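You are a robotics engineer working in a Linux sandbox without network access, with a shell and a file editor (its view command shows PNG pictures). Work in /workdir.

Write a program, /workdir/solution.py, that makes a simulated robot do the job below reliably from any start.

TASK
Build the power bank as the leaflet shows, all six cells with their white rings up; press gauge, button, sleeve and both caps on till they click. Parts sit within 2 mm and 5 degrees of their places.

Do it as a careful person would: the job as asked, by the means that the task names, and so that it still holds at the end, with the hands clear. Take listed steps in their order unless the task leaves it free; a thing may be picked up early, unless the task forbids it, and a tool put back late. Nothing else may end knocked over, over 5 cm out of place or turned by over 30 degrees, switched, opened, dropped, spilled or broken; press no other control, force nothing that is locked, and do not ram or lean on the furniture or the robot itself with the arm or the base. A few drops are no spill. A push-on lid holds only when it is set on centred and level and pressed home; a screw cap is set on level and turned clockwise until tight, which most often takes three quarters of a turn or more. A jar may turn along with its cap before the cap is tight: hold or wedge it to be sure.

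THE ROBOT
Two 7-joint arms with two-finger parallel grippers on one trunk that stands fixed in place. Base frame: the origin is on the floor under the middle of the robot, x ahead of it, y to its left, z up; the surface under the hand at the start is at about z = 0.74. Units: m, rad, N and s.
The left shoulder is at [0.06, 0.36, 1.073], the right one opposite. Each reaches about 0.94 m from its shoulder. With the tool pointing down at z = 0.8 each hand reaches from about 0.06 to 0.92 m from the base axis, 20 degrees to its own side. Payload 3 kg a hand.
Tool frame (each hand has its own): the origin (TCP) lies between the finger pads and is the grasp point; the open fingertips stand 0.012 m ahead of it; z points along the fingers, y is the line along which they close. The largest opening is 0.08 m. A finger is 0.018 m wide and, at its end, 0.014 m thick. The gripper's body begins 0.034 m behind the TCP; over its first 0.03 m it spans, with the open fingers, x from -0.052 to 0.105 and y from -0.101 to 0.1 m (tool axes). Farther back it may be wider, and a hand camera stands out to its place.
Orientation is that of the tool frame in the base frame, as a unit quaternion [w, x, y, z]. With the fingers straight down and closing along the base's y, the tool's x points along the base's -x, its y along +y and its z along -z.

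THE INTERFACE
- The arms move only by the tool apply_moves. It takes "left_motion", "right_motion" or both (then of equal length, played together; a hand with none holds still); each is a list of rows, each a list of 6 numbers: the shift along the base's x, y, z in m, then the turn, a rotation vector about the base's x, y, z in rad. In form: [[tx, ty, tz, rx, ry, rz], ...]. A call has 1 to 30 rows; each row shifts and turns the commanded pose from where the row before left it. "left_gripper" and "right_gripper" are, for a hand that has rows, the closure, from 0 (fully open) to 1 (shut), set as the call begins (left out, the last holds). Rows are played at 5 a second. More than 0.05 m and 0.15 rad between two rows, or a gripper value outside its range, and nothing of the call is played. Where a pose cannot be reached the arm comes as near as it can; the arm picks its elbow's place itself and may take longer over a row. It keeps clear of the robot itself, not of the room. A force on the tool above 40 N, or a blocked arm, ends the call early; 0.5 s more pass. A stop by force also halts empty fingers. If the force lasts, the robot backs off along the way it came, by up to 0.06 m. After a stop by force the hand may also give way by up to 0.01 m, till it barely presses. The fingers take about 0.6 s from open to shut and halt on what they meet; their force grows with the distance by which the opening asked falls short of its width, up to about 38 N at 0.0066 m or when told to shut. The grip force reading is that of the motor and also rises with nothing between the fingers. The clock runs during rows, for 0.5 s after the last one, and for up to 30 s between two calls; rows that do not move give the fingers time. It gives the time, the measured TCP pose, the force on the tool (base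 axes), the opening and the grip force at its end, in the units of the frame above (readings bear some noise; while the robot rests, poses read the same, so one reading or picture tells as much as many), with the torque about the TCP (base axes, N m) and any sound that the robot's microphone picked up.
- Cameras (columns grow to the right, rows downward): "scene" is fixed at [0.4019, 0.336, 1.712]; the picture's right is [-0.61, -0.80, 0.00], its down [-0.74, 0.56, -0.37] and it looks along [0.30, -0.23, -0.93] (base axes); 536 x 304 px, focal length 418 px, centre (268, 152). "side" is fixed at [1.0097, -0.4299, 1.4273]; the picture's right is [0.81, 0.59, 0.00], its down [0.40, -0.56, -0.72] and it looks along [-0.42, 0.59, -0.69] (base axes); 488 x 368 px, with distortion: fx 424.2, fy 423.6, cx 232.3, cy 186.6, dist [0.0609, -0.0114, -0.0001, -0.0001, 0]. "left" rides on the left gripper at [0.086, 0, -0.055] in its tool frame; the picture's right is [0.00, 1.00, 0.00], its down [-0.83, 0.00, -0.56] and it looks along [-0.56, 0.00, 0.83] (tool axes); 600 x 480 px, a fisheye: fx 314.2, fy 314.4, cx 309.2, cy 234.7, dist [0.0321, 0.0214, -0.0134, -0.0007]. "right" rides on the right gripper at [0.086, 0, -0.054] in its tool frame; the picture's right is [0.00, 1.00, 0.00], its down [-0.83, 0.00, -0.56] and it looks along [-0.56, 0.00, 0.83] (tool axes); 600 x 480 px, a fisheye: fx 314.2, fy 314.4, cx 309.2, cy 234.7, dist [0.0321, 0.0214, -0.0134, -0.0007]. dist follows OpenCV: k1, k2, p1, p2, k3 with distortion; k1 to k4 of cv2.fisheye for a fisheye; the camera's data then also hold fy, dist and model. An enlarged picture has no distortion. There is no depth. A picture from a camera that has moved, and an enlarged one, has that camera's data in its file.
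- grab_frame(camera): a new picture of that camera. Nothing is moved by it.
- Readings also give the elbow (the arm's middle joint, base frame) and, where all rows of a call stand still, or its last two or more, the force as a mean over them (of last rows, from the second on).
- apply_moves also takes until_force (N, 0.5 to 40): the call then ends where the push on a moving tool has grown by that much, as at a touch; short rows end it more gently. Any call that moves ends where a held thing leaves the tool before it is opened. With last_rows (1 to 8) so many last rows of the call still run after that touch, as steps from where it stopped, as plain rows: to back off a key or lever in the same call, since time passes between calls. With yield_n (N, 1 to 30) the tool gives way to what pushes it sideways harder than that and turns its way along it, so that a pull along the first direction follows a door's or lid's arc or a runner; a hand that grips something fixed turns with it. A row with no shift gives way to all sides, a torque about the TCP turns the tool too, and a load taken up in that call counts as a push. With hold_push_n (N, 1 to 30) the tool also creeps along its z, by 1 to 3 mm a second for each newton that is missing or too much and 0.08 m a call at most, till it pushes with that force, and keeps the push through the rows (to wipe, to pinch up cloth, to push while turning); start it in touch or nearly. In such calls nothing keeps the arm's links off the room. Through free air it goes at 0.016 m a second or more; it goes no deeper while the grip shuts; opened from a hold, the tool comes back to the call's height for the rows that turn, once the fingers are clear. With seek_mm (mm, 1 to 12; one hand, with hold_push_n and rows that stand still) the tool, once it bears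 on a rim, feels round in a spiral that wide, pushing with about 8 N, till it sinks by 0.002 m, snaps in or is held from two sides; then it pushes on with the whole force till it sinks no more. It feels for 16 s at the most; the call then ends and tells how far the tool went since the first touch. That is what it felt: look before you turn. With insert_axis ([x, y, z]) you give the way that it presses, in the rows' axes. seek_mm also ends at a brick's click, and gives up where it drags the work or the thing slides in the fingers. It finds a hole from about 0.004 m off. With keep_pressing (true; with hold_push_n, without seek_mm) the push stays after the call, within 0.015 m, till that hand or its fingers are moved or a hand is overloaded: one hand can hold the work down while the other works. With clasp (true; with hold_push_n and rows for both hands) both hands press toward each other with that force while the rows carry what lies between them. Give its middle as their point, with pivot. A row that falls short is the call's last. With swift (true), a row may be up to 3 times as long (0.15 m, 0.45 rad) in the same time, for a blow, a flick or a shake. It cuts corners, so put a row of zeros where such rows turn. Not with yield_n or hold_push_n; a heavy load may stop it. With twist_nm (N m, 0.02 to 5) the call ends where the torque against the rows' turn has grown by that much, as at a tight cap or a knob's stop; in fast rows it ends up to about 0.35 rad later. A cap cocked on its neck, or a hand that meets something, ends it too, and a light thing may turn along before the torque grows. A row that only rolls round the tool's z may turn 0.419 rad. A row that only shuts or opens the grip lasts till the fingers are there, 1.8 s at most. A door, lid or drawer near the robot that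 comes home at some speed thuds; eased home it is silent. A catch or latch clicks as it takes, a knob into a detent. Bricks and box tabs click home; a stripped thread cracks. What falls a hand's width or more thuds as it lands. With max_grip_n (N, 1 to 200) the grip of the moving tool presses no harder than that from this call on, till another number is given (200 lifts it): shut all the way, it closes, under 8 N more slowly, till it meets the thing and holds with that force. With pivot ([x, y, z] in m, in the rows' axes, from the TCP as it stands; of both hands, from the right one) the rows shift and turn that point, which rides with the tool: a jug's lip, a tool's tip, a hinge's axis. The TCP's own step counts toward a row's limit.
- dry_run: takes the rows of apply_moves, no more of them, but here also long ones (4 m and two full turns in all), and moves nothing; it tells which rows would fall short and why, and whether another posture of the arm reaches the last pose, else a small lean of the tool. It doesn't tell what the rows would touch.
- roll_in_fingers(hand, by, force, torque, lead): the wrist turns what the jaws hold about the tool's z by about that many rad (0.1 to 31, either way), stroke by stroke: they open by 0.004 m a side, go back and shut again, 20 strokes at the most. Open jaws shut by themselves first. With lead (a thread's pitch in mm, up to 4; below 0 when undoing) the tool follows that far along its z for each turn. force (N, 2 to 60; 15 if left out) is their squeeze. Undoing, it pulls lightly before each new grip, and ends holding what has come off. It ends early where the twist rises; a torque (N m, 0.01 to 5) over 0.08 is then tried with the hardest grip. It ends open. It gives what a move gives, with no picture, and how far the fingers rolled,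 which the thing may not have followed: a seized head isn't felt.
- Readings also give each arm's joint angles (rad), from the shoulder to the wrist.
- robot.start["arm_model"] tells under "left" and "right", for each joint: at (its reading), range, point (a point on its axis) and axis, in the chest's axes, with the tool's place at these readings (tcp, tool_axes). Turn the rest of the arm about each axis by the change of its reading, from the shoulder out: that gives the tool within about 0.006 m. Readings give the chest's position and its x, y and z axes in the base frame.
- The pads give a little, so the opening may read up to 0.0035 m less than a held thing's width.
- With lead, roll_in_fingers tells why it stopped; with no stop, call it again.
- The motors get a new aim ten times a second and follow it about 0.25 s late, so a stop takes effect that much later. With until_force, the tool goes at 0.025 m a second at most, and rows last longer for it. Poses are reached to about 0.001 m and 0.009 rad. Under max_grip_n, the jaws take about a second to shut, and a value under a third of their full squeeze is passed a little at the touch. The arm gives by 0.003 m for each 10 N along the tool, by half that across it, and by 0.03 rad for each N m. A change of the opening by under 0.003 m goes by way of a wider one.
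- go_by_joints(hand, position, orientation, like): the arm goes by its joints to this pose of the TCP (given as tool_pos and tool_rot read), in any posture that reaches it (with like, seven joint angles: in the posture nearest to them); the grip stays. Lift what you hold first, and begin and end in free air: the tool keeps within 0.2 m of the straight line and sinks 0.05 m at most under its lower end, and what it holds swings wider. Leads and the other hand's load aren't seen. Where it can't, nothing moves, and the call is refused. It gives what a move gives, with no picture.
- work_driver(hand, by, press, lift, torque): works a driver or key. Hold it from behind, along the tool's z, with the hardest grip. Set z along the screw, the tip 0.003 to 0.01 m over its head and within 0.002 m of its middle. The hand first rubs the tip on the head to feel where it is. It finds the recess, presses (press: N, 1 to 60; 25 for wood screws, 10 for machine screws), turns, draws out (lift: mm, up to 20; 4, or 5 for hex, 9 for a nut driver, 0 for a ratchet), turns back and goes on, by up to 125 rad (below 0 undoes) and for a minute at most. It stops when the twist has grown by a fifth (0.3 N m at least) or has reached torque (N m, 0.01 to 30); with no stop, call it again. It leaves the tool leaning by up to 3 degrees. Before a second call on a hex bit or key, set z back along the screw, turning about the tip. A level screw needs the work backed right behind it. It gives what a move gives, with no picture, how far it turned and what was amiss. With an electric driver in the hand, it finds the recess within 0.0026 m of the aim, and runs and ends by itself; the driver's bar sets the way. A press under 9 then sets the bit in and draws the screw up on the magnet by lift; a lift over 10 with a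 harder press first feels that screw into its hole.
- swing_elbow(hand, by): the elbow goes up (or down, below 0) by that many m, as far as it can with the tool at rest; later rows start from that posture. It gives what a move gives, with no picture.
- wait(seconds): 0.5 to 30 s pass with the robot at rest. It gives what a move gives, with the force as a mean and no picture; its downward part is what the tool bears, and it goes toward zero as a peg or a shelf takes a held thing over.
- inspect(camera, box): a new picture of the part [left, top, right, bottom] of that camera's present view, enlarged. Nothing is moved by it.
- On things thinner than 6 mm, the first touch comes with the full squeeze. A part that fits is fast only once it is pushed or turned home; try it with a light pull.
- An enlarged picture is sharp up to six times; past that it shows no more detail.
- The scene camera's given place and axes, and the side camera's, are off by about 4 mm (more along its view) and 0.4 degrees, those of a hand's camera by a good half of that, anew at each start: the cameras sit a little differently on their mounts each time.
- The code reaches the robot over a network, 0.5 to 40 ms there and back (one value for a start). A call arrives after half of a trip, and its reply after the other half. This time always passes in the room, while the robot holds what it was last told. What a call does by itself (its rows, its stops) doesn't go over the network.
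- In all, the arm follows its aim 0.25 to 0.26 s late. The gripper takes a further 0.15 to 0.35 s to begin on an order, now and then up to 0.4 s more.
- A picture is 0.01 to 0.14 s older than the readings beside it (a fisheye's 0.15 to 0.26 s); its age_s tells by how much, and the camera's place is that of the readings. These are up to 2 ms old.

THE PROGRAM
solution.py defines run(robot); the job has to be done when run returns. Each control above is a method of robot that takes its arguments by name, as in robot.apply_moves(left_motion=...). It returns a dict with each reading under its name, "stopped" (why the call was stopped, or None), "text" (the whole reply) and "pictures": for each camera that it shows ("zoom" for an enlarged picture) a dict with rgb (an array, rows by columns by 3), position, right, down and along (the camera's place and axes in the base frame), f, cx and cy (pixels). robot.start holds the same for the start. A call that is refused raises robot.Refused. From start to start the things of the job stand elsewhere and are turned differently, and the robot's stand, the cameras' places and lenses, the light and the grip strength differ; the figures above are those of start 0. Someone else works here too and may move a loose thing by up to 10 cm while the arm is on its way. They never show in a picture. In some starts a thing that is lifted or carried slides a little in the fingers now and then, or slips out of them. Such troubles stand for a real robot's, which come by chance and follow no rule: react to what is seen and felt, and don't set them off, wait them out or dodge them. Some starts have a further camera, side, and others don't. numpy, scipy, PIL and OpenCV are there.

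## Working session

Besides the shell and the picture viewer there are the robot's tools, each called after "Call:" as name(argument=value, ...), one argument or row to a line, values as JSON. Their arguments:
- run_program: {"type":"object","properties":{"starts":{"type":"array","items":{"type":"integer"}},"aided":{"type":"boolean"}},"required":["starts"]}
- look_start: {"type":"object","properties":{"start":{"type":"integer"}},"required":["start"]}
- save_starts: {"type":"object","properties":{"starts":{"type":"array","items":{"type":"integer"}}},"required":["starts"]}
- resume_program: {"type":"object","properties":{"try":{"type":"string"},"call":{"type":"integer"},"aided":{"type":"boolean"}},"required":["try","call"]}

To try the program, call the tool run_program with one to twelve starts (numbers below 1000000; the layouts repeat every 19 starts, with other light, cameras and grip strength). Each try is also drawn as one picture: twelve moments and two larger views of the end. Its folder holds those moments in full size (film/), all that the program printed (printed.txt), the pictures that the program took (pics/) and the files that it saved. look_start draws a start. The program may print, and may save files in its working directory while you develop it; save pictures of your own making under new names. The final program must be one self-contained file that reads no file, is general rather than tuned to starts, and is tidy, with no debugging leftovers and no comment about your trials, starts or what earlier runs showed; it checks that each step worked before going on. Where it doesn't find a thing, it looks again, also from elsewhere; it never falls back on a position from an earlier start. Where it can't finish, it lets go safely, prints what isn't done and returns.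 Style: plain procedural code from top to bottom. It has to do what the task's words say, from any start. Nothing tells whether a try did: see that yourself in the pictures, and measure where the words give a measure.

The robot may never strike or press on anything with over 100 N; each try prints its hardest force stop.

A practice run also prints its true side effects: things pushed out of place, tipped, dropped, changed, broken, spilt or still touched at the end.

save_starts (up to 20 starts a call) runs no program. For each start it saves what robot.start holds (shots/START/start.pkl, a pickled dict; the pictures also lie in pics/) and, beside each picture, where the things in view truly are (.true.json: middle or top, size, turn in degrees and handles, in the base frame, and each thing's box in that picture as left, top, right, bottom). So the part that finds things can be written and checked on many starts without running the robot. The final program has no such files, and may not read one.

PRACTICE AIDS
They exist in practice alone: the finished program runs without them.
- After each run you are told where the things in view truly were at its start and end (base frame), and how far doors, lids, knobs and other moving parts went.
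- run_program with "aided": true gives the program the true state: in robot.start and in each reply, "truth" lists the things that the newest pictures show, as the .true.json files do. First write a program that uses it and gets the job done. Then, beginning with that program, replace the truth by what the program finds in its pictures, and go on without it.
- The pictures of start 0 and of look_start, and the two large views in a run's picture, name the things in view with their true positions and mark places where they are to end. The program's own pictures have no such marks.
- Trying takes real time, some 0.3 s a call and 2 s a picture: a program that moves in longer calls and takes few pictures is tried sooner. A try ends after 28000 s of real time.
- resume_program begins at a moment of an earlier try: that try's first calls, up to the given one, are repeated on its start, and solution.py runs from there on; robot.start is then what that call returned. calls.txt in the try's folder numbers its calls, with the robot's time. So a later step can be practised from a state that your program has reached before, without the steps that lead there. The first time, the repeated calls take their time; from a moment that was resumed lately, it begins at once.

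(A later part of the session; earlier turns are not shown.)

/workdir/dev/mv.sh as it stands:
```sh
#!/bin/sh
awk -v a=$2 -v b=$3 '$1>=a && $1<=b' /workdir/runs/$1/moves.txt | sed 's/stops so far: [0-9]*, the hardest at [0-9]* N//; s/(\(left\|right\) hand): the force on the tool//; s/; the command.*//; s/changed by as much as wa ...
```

```bash
cd /workdir && for r in runs/03[012]_*; do grep ">> Trouble.*not between" $r/log.txt | while read n t rest; do echo "$(basename $r) $(echo $rest | cut -d: -f1 | cut -c21-) take@$(awk -v a=$n '$1<=a && /TAKE/{t=$2} END{print t}' $r/log.txt) $(W=175 dev/mv.sh $(basename $r) $n $n | sed 's/F \[.*\] //')"; done; done; grep -h -m2 -i "leaves\|left the\|slipped" runs/032_start82/moves.txt runs/032_start88/moves.txt | cut -c100-400; head -c 1200 runs/032_start82/calls.txt
```

```text
030_start41 foot take@227.6  165  233.1 r move<travel<set_down 19 (726.90 -51.90 782.30) yaw 29.86 tilt 7.48 gap 0.2/14 q0.3 stopped in row 19 (right hand): the held thing left the too
031_start78 foot take@95.2   62  101.2 l move<travel<set_down 18 (632.00 -95.60 856.90) yaw -105.85 tilt 0.26 gap 0.0/31 q0.8 heard: thud | stopped in row 18 (left hand): the held thi
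031_start78 grey take@270.4  182  277.3 l move<travel<go_over<aim 30 (635.80 -100.10 837.90) yaw -94.30 tilt 0.16 gap 0.2/28 q0.6 stopped in row 26 (left hand): the held thing left the
031_start80 foot take@99.8   69  104.2 l move<travel<set_down 14 (734.60 -34.30 792.20) yaw -40.23 tilt 14.96 gap 0.0/28 q0.4 stopped in row 13 (left hand): the held thing left the to
031_start80 gauge take@956.2  678  960.4 l move<travel<set_down 30 (738.20 -2.80 778.00) yaw -136.65 tilt 9.16 gap 0.0/28 q0.5 stopped in row 13 (left hand): the held thing left the too
032_start82 green take@130.0   90  137.2 l move<travel<go_over<aim 30 (658.90 -140.80 810.80) yaw -90.16 tilt 0.26 gap 0.0/21 q0.6 stopped in row 28 (left hand): the held thing left the
032_start84 cell take@417.8  321  423.8 l move<travel<go_over<aim 30 (647.40 118.50 837.40) yaw 4.01 tilt 0.47 gap 0.1/31 q0.4 stopped in row 22 (left hand): the held thing left the to
032_start88 green take@169.2  114  177.4 l move<travel<go_over<aim 30 (616.20 -141.80 876.60) yaw -90.00 tilt 0.11 gap 0.0/34 q0.5 stopped in row 30 (left hand): the held thing left the to
032_start88 grey take@326.0  223  337.0 l move<travel<go_over<aim 14 (617.70 -138.90 880.10) yaw -90.16 tilt 0.36 gap 0.0/31 q0.6 stopped in row 14 (left hand): the held thing left the
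032_start88 blue take@901.4  604  905.1 l move<travel<set_down 19 (711.70 -30.70 803.70) yaw -85.46 tilt 4.63 gap 0.0/34 q0.6 stopped in row 9 (left hand): the held thing left the tool
032_start89 grey take@213.7  156  218.5 l move<travel<set_down 11 (637.00 160.50 785.60) yaw -74.93 tilt 7.93 gap 0.2/26 q0.3 stopped in row 11 (left hand): the held thing left the too
032_start91 top cap take@1046.2  776 1048.8 r move<travel<go_over<aim 27 (672.30 -153.80 792.80) yaw -7.11 tilt 0.26 gap 0.0/10 q0.3 stopped in row 4 (right hand): the held thing left the 
032_start92 foot take@145.0   98  148.2 r move<travel<set_down 8 (701.50 -89.80 782.60) yaw 29.80 tilt 0.34 gap 0.0/18 q0.6 stopped in row 7 (right hand): the held thing left the tool
032_start93 cell take@565.3  394  570.0 l move<travel<go_over<aim 23 (720.10 96.60 856.20) yaw -50.16 tilt 0.11 gap 0.1/27 q0.5 stopped in row 15 (left hand): the held thing left the tool
032_start93 gauge take@1048.6  728 1054.2 l move<travel<go_over<aim 27 (758.10 30.30 859.10) yaw -20.28 tilt 0.23 gap 0.0/27 q0.6 stopped in row 19 (left hand): the held thing left the t
 1.1] gap 0.0/21 q0.6 stopped in row 28 (left hand): the held thing left the tool; the commanded pose is now the measured one
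7] gap 0.0/34 q0.5 stopped in row 30 (left hand): the held thing left the tool; the commanded pose is now the measured one
-0.2] gap 0.0/31 q0.6 stopped in row 14 (left hand): the held thing left the tool; the commanded pose is now the measured one
1 1.8 s apply_moves
2 2.9 s apply_moves
3 2.9 s inspect
4 3.0 s inspect
5 6.0 s apply_moves
6 6.0 s inspect
7 6.1 s inspect
8 9.9 s apply_moves
9 10.0 s inspect
10 10.0 s inspect
11 13.2 s apply_moves
12 13.2 s inspect
13 13.2 s inspect
14 16.0 s apply_moves
15 16.0 s inspect
16 16.1 s inspect
17 19.4 s apply_moves
18 20.5 s apply_moves
19 24.3 s apply_moves
20 24.3 s inspect
21 24.3 s inspect
22 26.5 s apply_moves
23 26.5 s inspect
24 26.6 s inspect
25 28.9 s apply_moves
26 28.9 s inspect
27 29.0 s inspect
28 32.1 s apply_moves
29 32.2 s inspect
30 32.2 s inspect
31 34.5 s apply_moves
32 34.6 s inspect
33 34.6 s inspect
34 37.0 s apply_moves
35 38.1 s apply_moves
36 38.1 s inspect
37 38.2 s inspect
38 40.9 s apply_moves
39 41.0 s inspect
40 41.0 s inspect
41 43.1 s apply_moves
42 43.2 s inspect
43 43.2 s inspect
44 45.4 s apply_moves
45 45.4 s inspect
46 45.5 s inspect
47 48.4 s apply_moves
48 78.4 s dry_run
49 78.5 s dry_run
50 82.7 s apply_moves
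51 82.7 s inspect
52 83.7 s dry_run
53 83.7 s dry_run
54 85.7 s apply_moves
55 85.7 s inspect
56 87.5 s apply_moves
57 88.6 s apply_moves
58 89.5 s apply_moves
59 90.4 s apply_moves
60 91.4 s apply_moves
61 93.3 s apply_moves
62 94.8 s a
```

```bash
cd /workdir && ls src dev && wc -l src/* && cat src/p3*
```

```text
dev:
b1.py
c1.py
c9.py
d2.py
d3.py
d4.py
d5.py
dims.py
e1.py
e10.py
e11.py
e12.py
e13.py
e14.py
e2.py
e3.py
e4.py
e5.py
e6.py
e7.py
e8.py
e9.py
ed.py
f1.py
f2.py
f3.py
f4.py
f5.py
f6.py
g1.py
g2.py
g3.py
g4.py
g5.py
g6.py
h1.py
h2.py
hooks.py
k1.py
lay.py
lg.sh
lib.py
m1.py
m2.py
meas.py
mock.py
mont.py
mounts.pkl
moved.py
mv.sh
mz.sh
n1.py
n2.py
n3.py
n4.py
o1.py
opt.py
pf.py
pr.py
s1.py
t1.py
t2.py
t3.py
t4.py
t5.py
t6.py
t7.py
trace.py
v1.py
v2.py
x1.py
x2.py
x3.py
x4.py
x5.py
x6.py
x7.py
x8.py
xlib.py

src:
p1_geometry.py
p2_shapes.py
p3_arms.py
p4_fit.py
p5_find.py
p6_plan.py
p7_act.py
p8_run.py
   101 src/p1_geometry.py
   203 src/p2_shapes.py
   250 src/p3_arms.py
   261 src/p4_fit.py
   417 src/p5_find.py
   332 src/p6_plan.py
   428 src/p7_act.py
   158 src/p8_run.py
  2150 total
# ---------------------------------------------------------------- the arms

SHOULDER = {"left": np.array([0.06, 0.36, 1.073]), "right": np.array([0.06, -0.36, 1.073])}
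SIDE = {"left": 1.0, "right": -1.0}
HOME = {hand: pose([0.40, SIDE[hand] * 0.45, 1.02], DOWN) for hand in HANDS}
UPPER_ARM, FOREARM, WRIST_OFFSET, WRIST_RADIUS = 0.3266, 0.3928, 0.088, 0.06
EASY_POSTURE = [0.0, -0.57, -0.2, 2.75, -0.15, 0.95, -0.15]
STILL = [0.0] * 6


def other(hand):
    return "right" if hand == "left" else "left"


def reading(hand, name):
    return np.array(STATE["reply"][f"{hand}_{name}"])


def tool(hand):
    w, x, y, z = reading(hand, "tool_rot")
    return pose(reading(hand, "tool_pos"), Rotation.from_quat([x, y, z, w]).as_matrix())


def arm_shape(hand, frames):
    """For tool poses: the place of the flange, that of the wrist, and the direction of the forearm."""
    along = frames[..., :3, 2]
    wrist = flange = frames[..., :3, 3] - 0.207 * along
    for _ in range(5):
        span = wrist - SHOULDER[hand]
        distance, out = norm(span), unit(span)
        cosine = (FOREARM ** 2 + distance ** 2 - UPPER_ARM ** 2) / (2 * FOREARM * distance)
        dip = (np.arccos(np.clip(cosine, -1, 1)) + 0.2116)[..., None]
        forearm = out * np.cos(dip) - unit(UP - out * out[..., 2:]) * np.sin(dip)
        wrist = flange - WRIST_OFFSET * unit(forearm - along * np.sum(forearm * along, -1, keepdims=True))
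    return flange, wrist, forearm


def strain(hand, frames):
    """How hard tool poses are for an arm: under 1 where it is at ease, infinite where they are out of its reach."""
    flange, wrist, forearm = arm_shape(hand, frames)
    along, ahead, across = frames[..., :3, 2], -frames[..., :3, 0], flange - wrist
    roll = wrapped(0.785 - SIDE[hand] * np.arctan2(np.sum(np.cross(across, ahead) * along, -1), np.sum(across * ahead, -1)))
    distance, bend = norm(wrist - SHOULDER[hand]), np.sum(forearm * along, -1)
    effort = 1.5 * (np.abs(roll) > 2.62) + (bend > 0.97) + (distance > 0.714) + 15 * np.maximum(distance - 0.66, 0)
    return np.where((distance < 0.719) & (distance > 0.3), effort, np.inf)


def wrist_points(hand, frames):
    """For tool poses: where the middles of the wrist and of the forearm's end may be, whichever way the wrist bends."""
    flange, wrist, forearm = arm_shape(hand, frames)
    along, out = frames[..., :3, 2], unit((flange - SHOULDER[hand]) * [1, 1, 0])
    across = out - (along - UP) * np.sum(out * along, -1, keepdims=True) / (1 - along[..., 2:])
    return np.stack([flange, wrist, wrist - 0.1 * forearm, flange - WRIST_OFFSET * across], -2)


def tool_angles(hand, frame):
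    """The tool's lean from straight down, and its yaw counted the way the last joint has to turn."""
    lean = swing(-UP, frame[:3, 2])
    level = turn(-lean) @ frame[:3, :3] @ DOWN
    out = frame[:3, 3] - SHOULDER[hand]
    middle = np.arctan2(out[1], out[0]) - SIDE[hand] * 0.785
    return lean, middle + wrapped(np.arctan2(level[1, 0], level[0, 0]) - middle)


def between(hand, start, goal, stride=0.04, twist=0.14):
    """Tool poses that lead from one pose to another, the last one included."""
    (lean0, yaw0), (lean1, yaw1) = tool_angles(hand, start), tool_angles(hand, goal)
    shift = goal[:3, 3] - start[:3, 3]
    count = int(np.ceil(max(norm(shift) / stride, (abs(yaw1 - yaw0) + norm(lean1 - lean0)) / twist, 1)))
    return [pose(start[:3, 3] + part * shift,
                 turn(lean0 + part * (lean1 - lean0)) @ yawed(yaw0 + part * (yaw1 - yaw0)) @ DOWN)
            for part in np.arange(1, count + 1) / count]


def rows_through(start, frames):
    rows = []
    for frame in frames:
        rows.append(np.r_[frame[:3, 3] - start[:3, 3], rotvec(frame[:3, :3] @ start[:3, :3].T)])
        start = frame
    return rows


def note(reply):
    """Keeps the readings of a reply, and counts how often joints have snapped together and popped apart."""
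    sounds = " ".join(line for line in reply["text"].splitlines() if "heard" in line)
    STATE["snaps"] += sounds.count("snap")
    STATE["pops"] += sounds.count("pop")
    STATE["popped"] |= "pop" in sounds
    if "left_tool_pos" in reply:
        STATE["reply"] = reply
    return reply


def reaches(hand, goals):
    """Whether the arm can go through these poses from where it is."""
    frames = [STATE["aim"][hand]]
    for goal in goals:
        frames += between(hand, frames[-1], goal, 0.2, 0.7)
    rows = [row.tolist() for row in rows_through(frames[0], frames[1:])][:30]
    return "fall short" not in STATE["robot"].dry_run(**{f"{hand}_motion": rows})["text"]


def send(hand, rows, opening=None, **options):
    """Plays rows, and keeps track of the pose that the arm was last told to take and of what it holds."""
    if opening is not None:
        options[f"{hand}_gripper"] = float(np.clip(1 - opening / 0.08, 0, 1))
    options[f"{hand}_motion"] = [[float(value) for value in row] for row in rows]
    reply = note(STATE["robot"].apply_moves(**options))
    now, aims = tool(hand), [STATE["aim"][hand]]
    for row in np.repeat(np.array(rows) / 10, 10, 0):
        aims.append(pose(aims[-1][:3, 3] + row[:3], turn(row[3:]) @ aims[-1][:3, :3]))
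    aim = min(aims[::-1], key=lambda each: norm(each[:3, 3] - now[:3, 3])) if reply["stopped"] else aims[-1]
    shift, twist = now[:3, 3] - aim[:3, 3], rotvec(now[:3, :3] @ aim[:3, :3].T)
    weight = 1.0 if norm(shift) > 2.5 * MM or norm(twist) > 0.03 else 0.25
    if not reply["stopped"] and norm(reading(hand, "contact_force")) > 6:
        weight = 0.0
    STATE["aim"][hand] = pose(aim[:3, 3] + weight * shift, turn(weight * twist) @ aim[:3, :3])
    held = STATE["held"]
    if held and held["hand"] == hand:
        held["thing"]["pose"] = now @ held["grip"]
        if reading(hand, "finger_gap") < max(held["width"] - 6 * MM, held["width"] / 4):
            STATE.update(held=None, unsure=True)
            raise Trouble(f"the {held['thing']['name']} is not between the fingers")
    return reply["stopped"]


def play(hand, rows, opening=None, **options):
    """Plays any number of rows, up to a stop, and tells what stopped them."""
    for first in range(0, len(rows), 30):
        stopped = send(hand, rows[first:first + 30], opening if first == 0 else None, **options)
        if stopped:
            return stopped
    return None


def is_at(hand, goal, distance=3 * MM, angle=0.03):
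    miss = inverse(goal) @ tool(hand)
    return norm(miss[:3, 3]) < distance and norm(rotvec(miss[:3, :3])) < angle


def move(hand, legs, stride=0.04, opening=None, **options):
    """Goes through the legs, each a list of poses, with a pause after each, and checks that the tool got to the end."""
    for _ in range(3):
        rows, frames = [], [STATE["aim"][hand]]
        for leg in legs:
            frames = frames[-1:]
            for goal in leg:
                frames += between(hand, frames[-1], goal, stride)
            rows += rows_through(frames[0], frames[1:]) + [STILL]
        stopped = play(hand, rows + [STILL], opening, **options)
        if stopped:
            STATE["unsure"] = True
            raise Trouble(f"the {hand} arm was stopped: {stopped}")
        if is_at(hand, frames[-1]):
            return
        if not is_at(hand, frames[-1], 0.03, 0.2):
            break
        legs, opening = [frames[-1:]], None
    raise Trouble(f"the {hand} arm fell short")


def settle(hand, goal, across, height):
    """Brings the tool within these distances of a pose close by, in small steps."""
    for _ in range(14):
        now = tool(hand)
        shift, twist = goal[:3, 3] - now[:3, 3], rotvec(goal[:3, :3] @ now[:3, :3].T)
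        if np.abs(shift[:2]).max() < across and abs(shift[2]) < height and abs(twist[2]) < across / 0.04:
            break
        send(hand, [0.6 * np.r_[shift, twist], STILL])


def lower(hand, depth, force, stride=0.8 * MM):
    """Goes down by that much at the most, till the push has grown by that force; tells whether it has."""
    count = int(np.ceil(max(depth, 0.1 * MM) / stride))
    return bool(play(hand, [[0, 0, -max(depth, 0) / count, 0, 0, 0]] * count + [STILL] * 2, until_force=force))


def bear_down(hand, limit, floor=0.0):
    """Pushes down in small steps, giving way sideways, till a snap, that force or that height of the tool."""
    snaps = STATE["snaps"]
    for _ in range(30):
        force = reading(hand, "contact_force")
        if STATE["snaps"] > snaps or force[2] > limit or tool(hand)[2, 3] < floor:
            return
        send(hand, [[*(0.1 * MM * force[:2]), -0.6 * MM, 0, 0, 0], STILL])


def winding(hand):
    """How far the arm has wound itself round about its upper arm or its forearm."""
    return np.abs(reading(hand, "joint angles")[[0, 2, 4]]).max()


def unwind(hand):
    """Brings an arm to its waiting place in an easy posture."""
    note(STATE["robot"].go_by_joints(hand=hand, position=HOME[hand][:3, 3].tolist(), orientation=[0, 0, 1, 0],
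                                     like=EASY_POSTURE))
    STATE["aim"][hand] = tool(hand)


# ---------------------------------------------------------------- the cameras

def camera_frame(picture):
    axes = np.array([picture["right"], picture["down"], picture["along"]]).T
    return pose(picture["position"], Rotation.from_matrix(axes).as_matrix())


def lens_pixels(hand, frame, points):
    """Where points lie in the whole picture of a hand camera with the tool at that pose."""
    lens = STATE["lens"][hand]
    local = into(frame @ STATE["mount"][hand], points)
    radius = np.maximum(norm(local[:, :2]), 1e-9)
    angle = np.arctan2(radius, local[:, 2])
    if lens.get("model") == "fisheye":
        spread = angle * (1 + sum(k * angle ** (2 * i + 2) for i, k in enumerate(lens["dist"])))
    else:
        spread = np.tan(np.minimum(angle, 1.4))
    return [lens["cx"], lens["cy"]] + lens["f"] * local[:, :2] * (spread / radius)[:, None]


def shoot(hand, points):
    """An enlarged picture of the region of these points."""
    pixels = lens_pixels(hand, tool(hand), points)
    size = STATE["lens"][hand]["rgb"].shape[1::-1]
    low, high = pixels.min(0), pixels.max(0)
    grow = np.maximum(100 - (high - low), 0) / 2
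    low, high = np.maximum(low - grow, 0), np.minimum(high + grow, size)
    if (high - low).min() < 30:
        raise Trouble(f"the {hand} camera doesn't see the place")
    box = [int(value) for value in np.r_[low, high]]
    picture = note(STATE["robot"].inspect(camera=hand, box=box))["pictures"]["zoom"]
    return {"rgb": picture["rgb"], "f": picture["f"], "centre": np.array([picture["cx"], picture["cy"]]),
            "hand": hand, "gap": float(reading(hand, "finger_gap")),
            "tool": camera_frame(picture) @ inverse(STATE["given_mount"][hand])}


def look(hand, things, margin=6 * MM):
    return shoot(hand, np.vstack([corners(thing) + margin * unit(corners(thing) - middle(thing)) for thing in things]))


def begin(robot):
    STATE.clear()
    STATE.update(robot=robot, reply=robot.start, aim={}, lens={}, mount={}, given_mount={}, white={}, snaps=0, pops=0,
                 popped=False, surveys=0, things=[], stack=[], held=None, hand="left", unsure=True, mistakes=[], failures=[], strays=set())
    for hand in HANDS:
        picture = robot.start["pictures"].get(hand) or robot.grab_frame(camera=hand)["pictures"][hand]
        STATE["aim"][hand] = tool(hand)
        STATE["lens"][hand] = picture
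        STATE["mount"][hand] = STATE["given_mount"][hand] = inverse(tool(hand)) @ camera_frame(picture)
```

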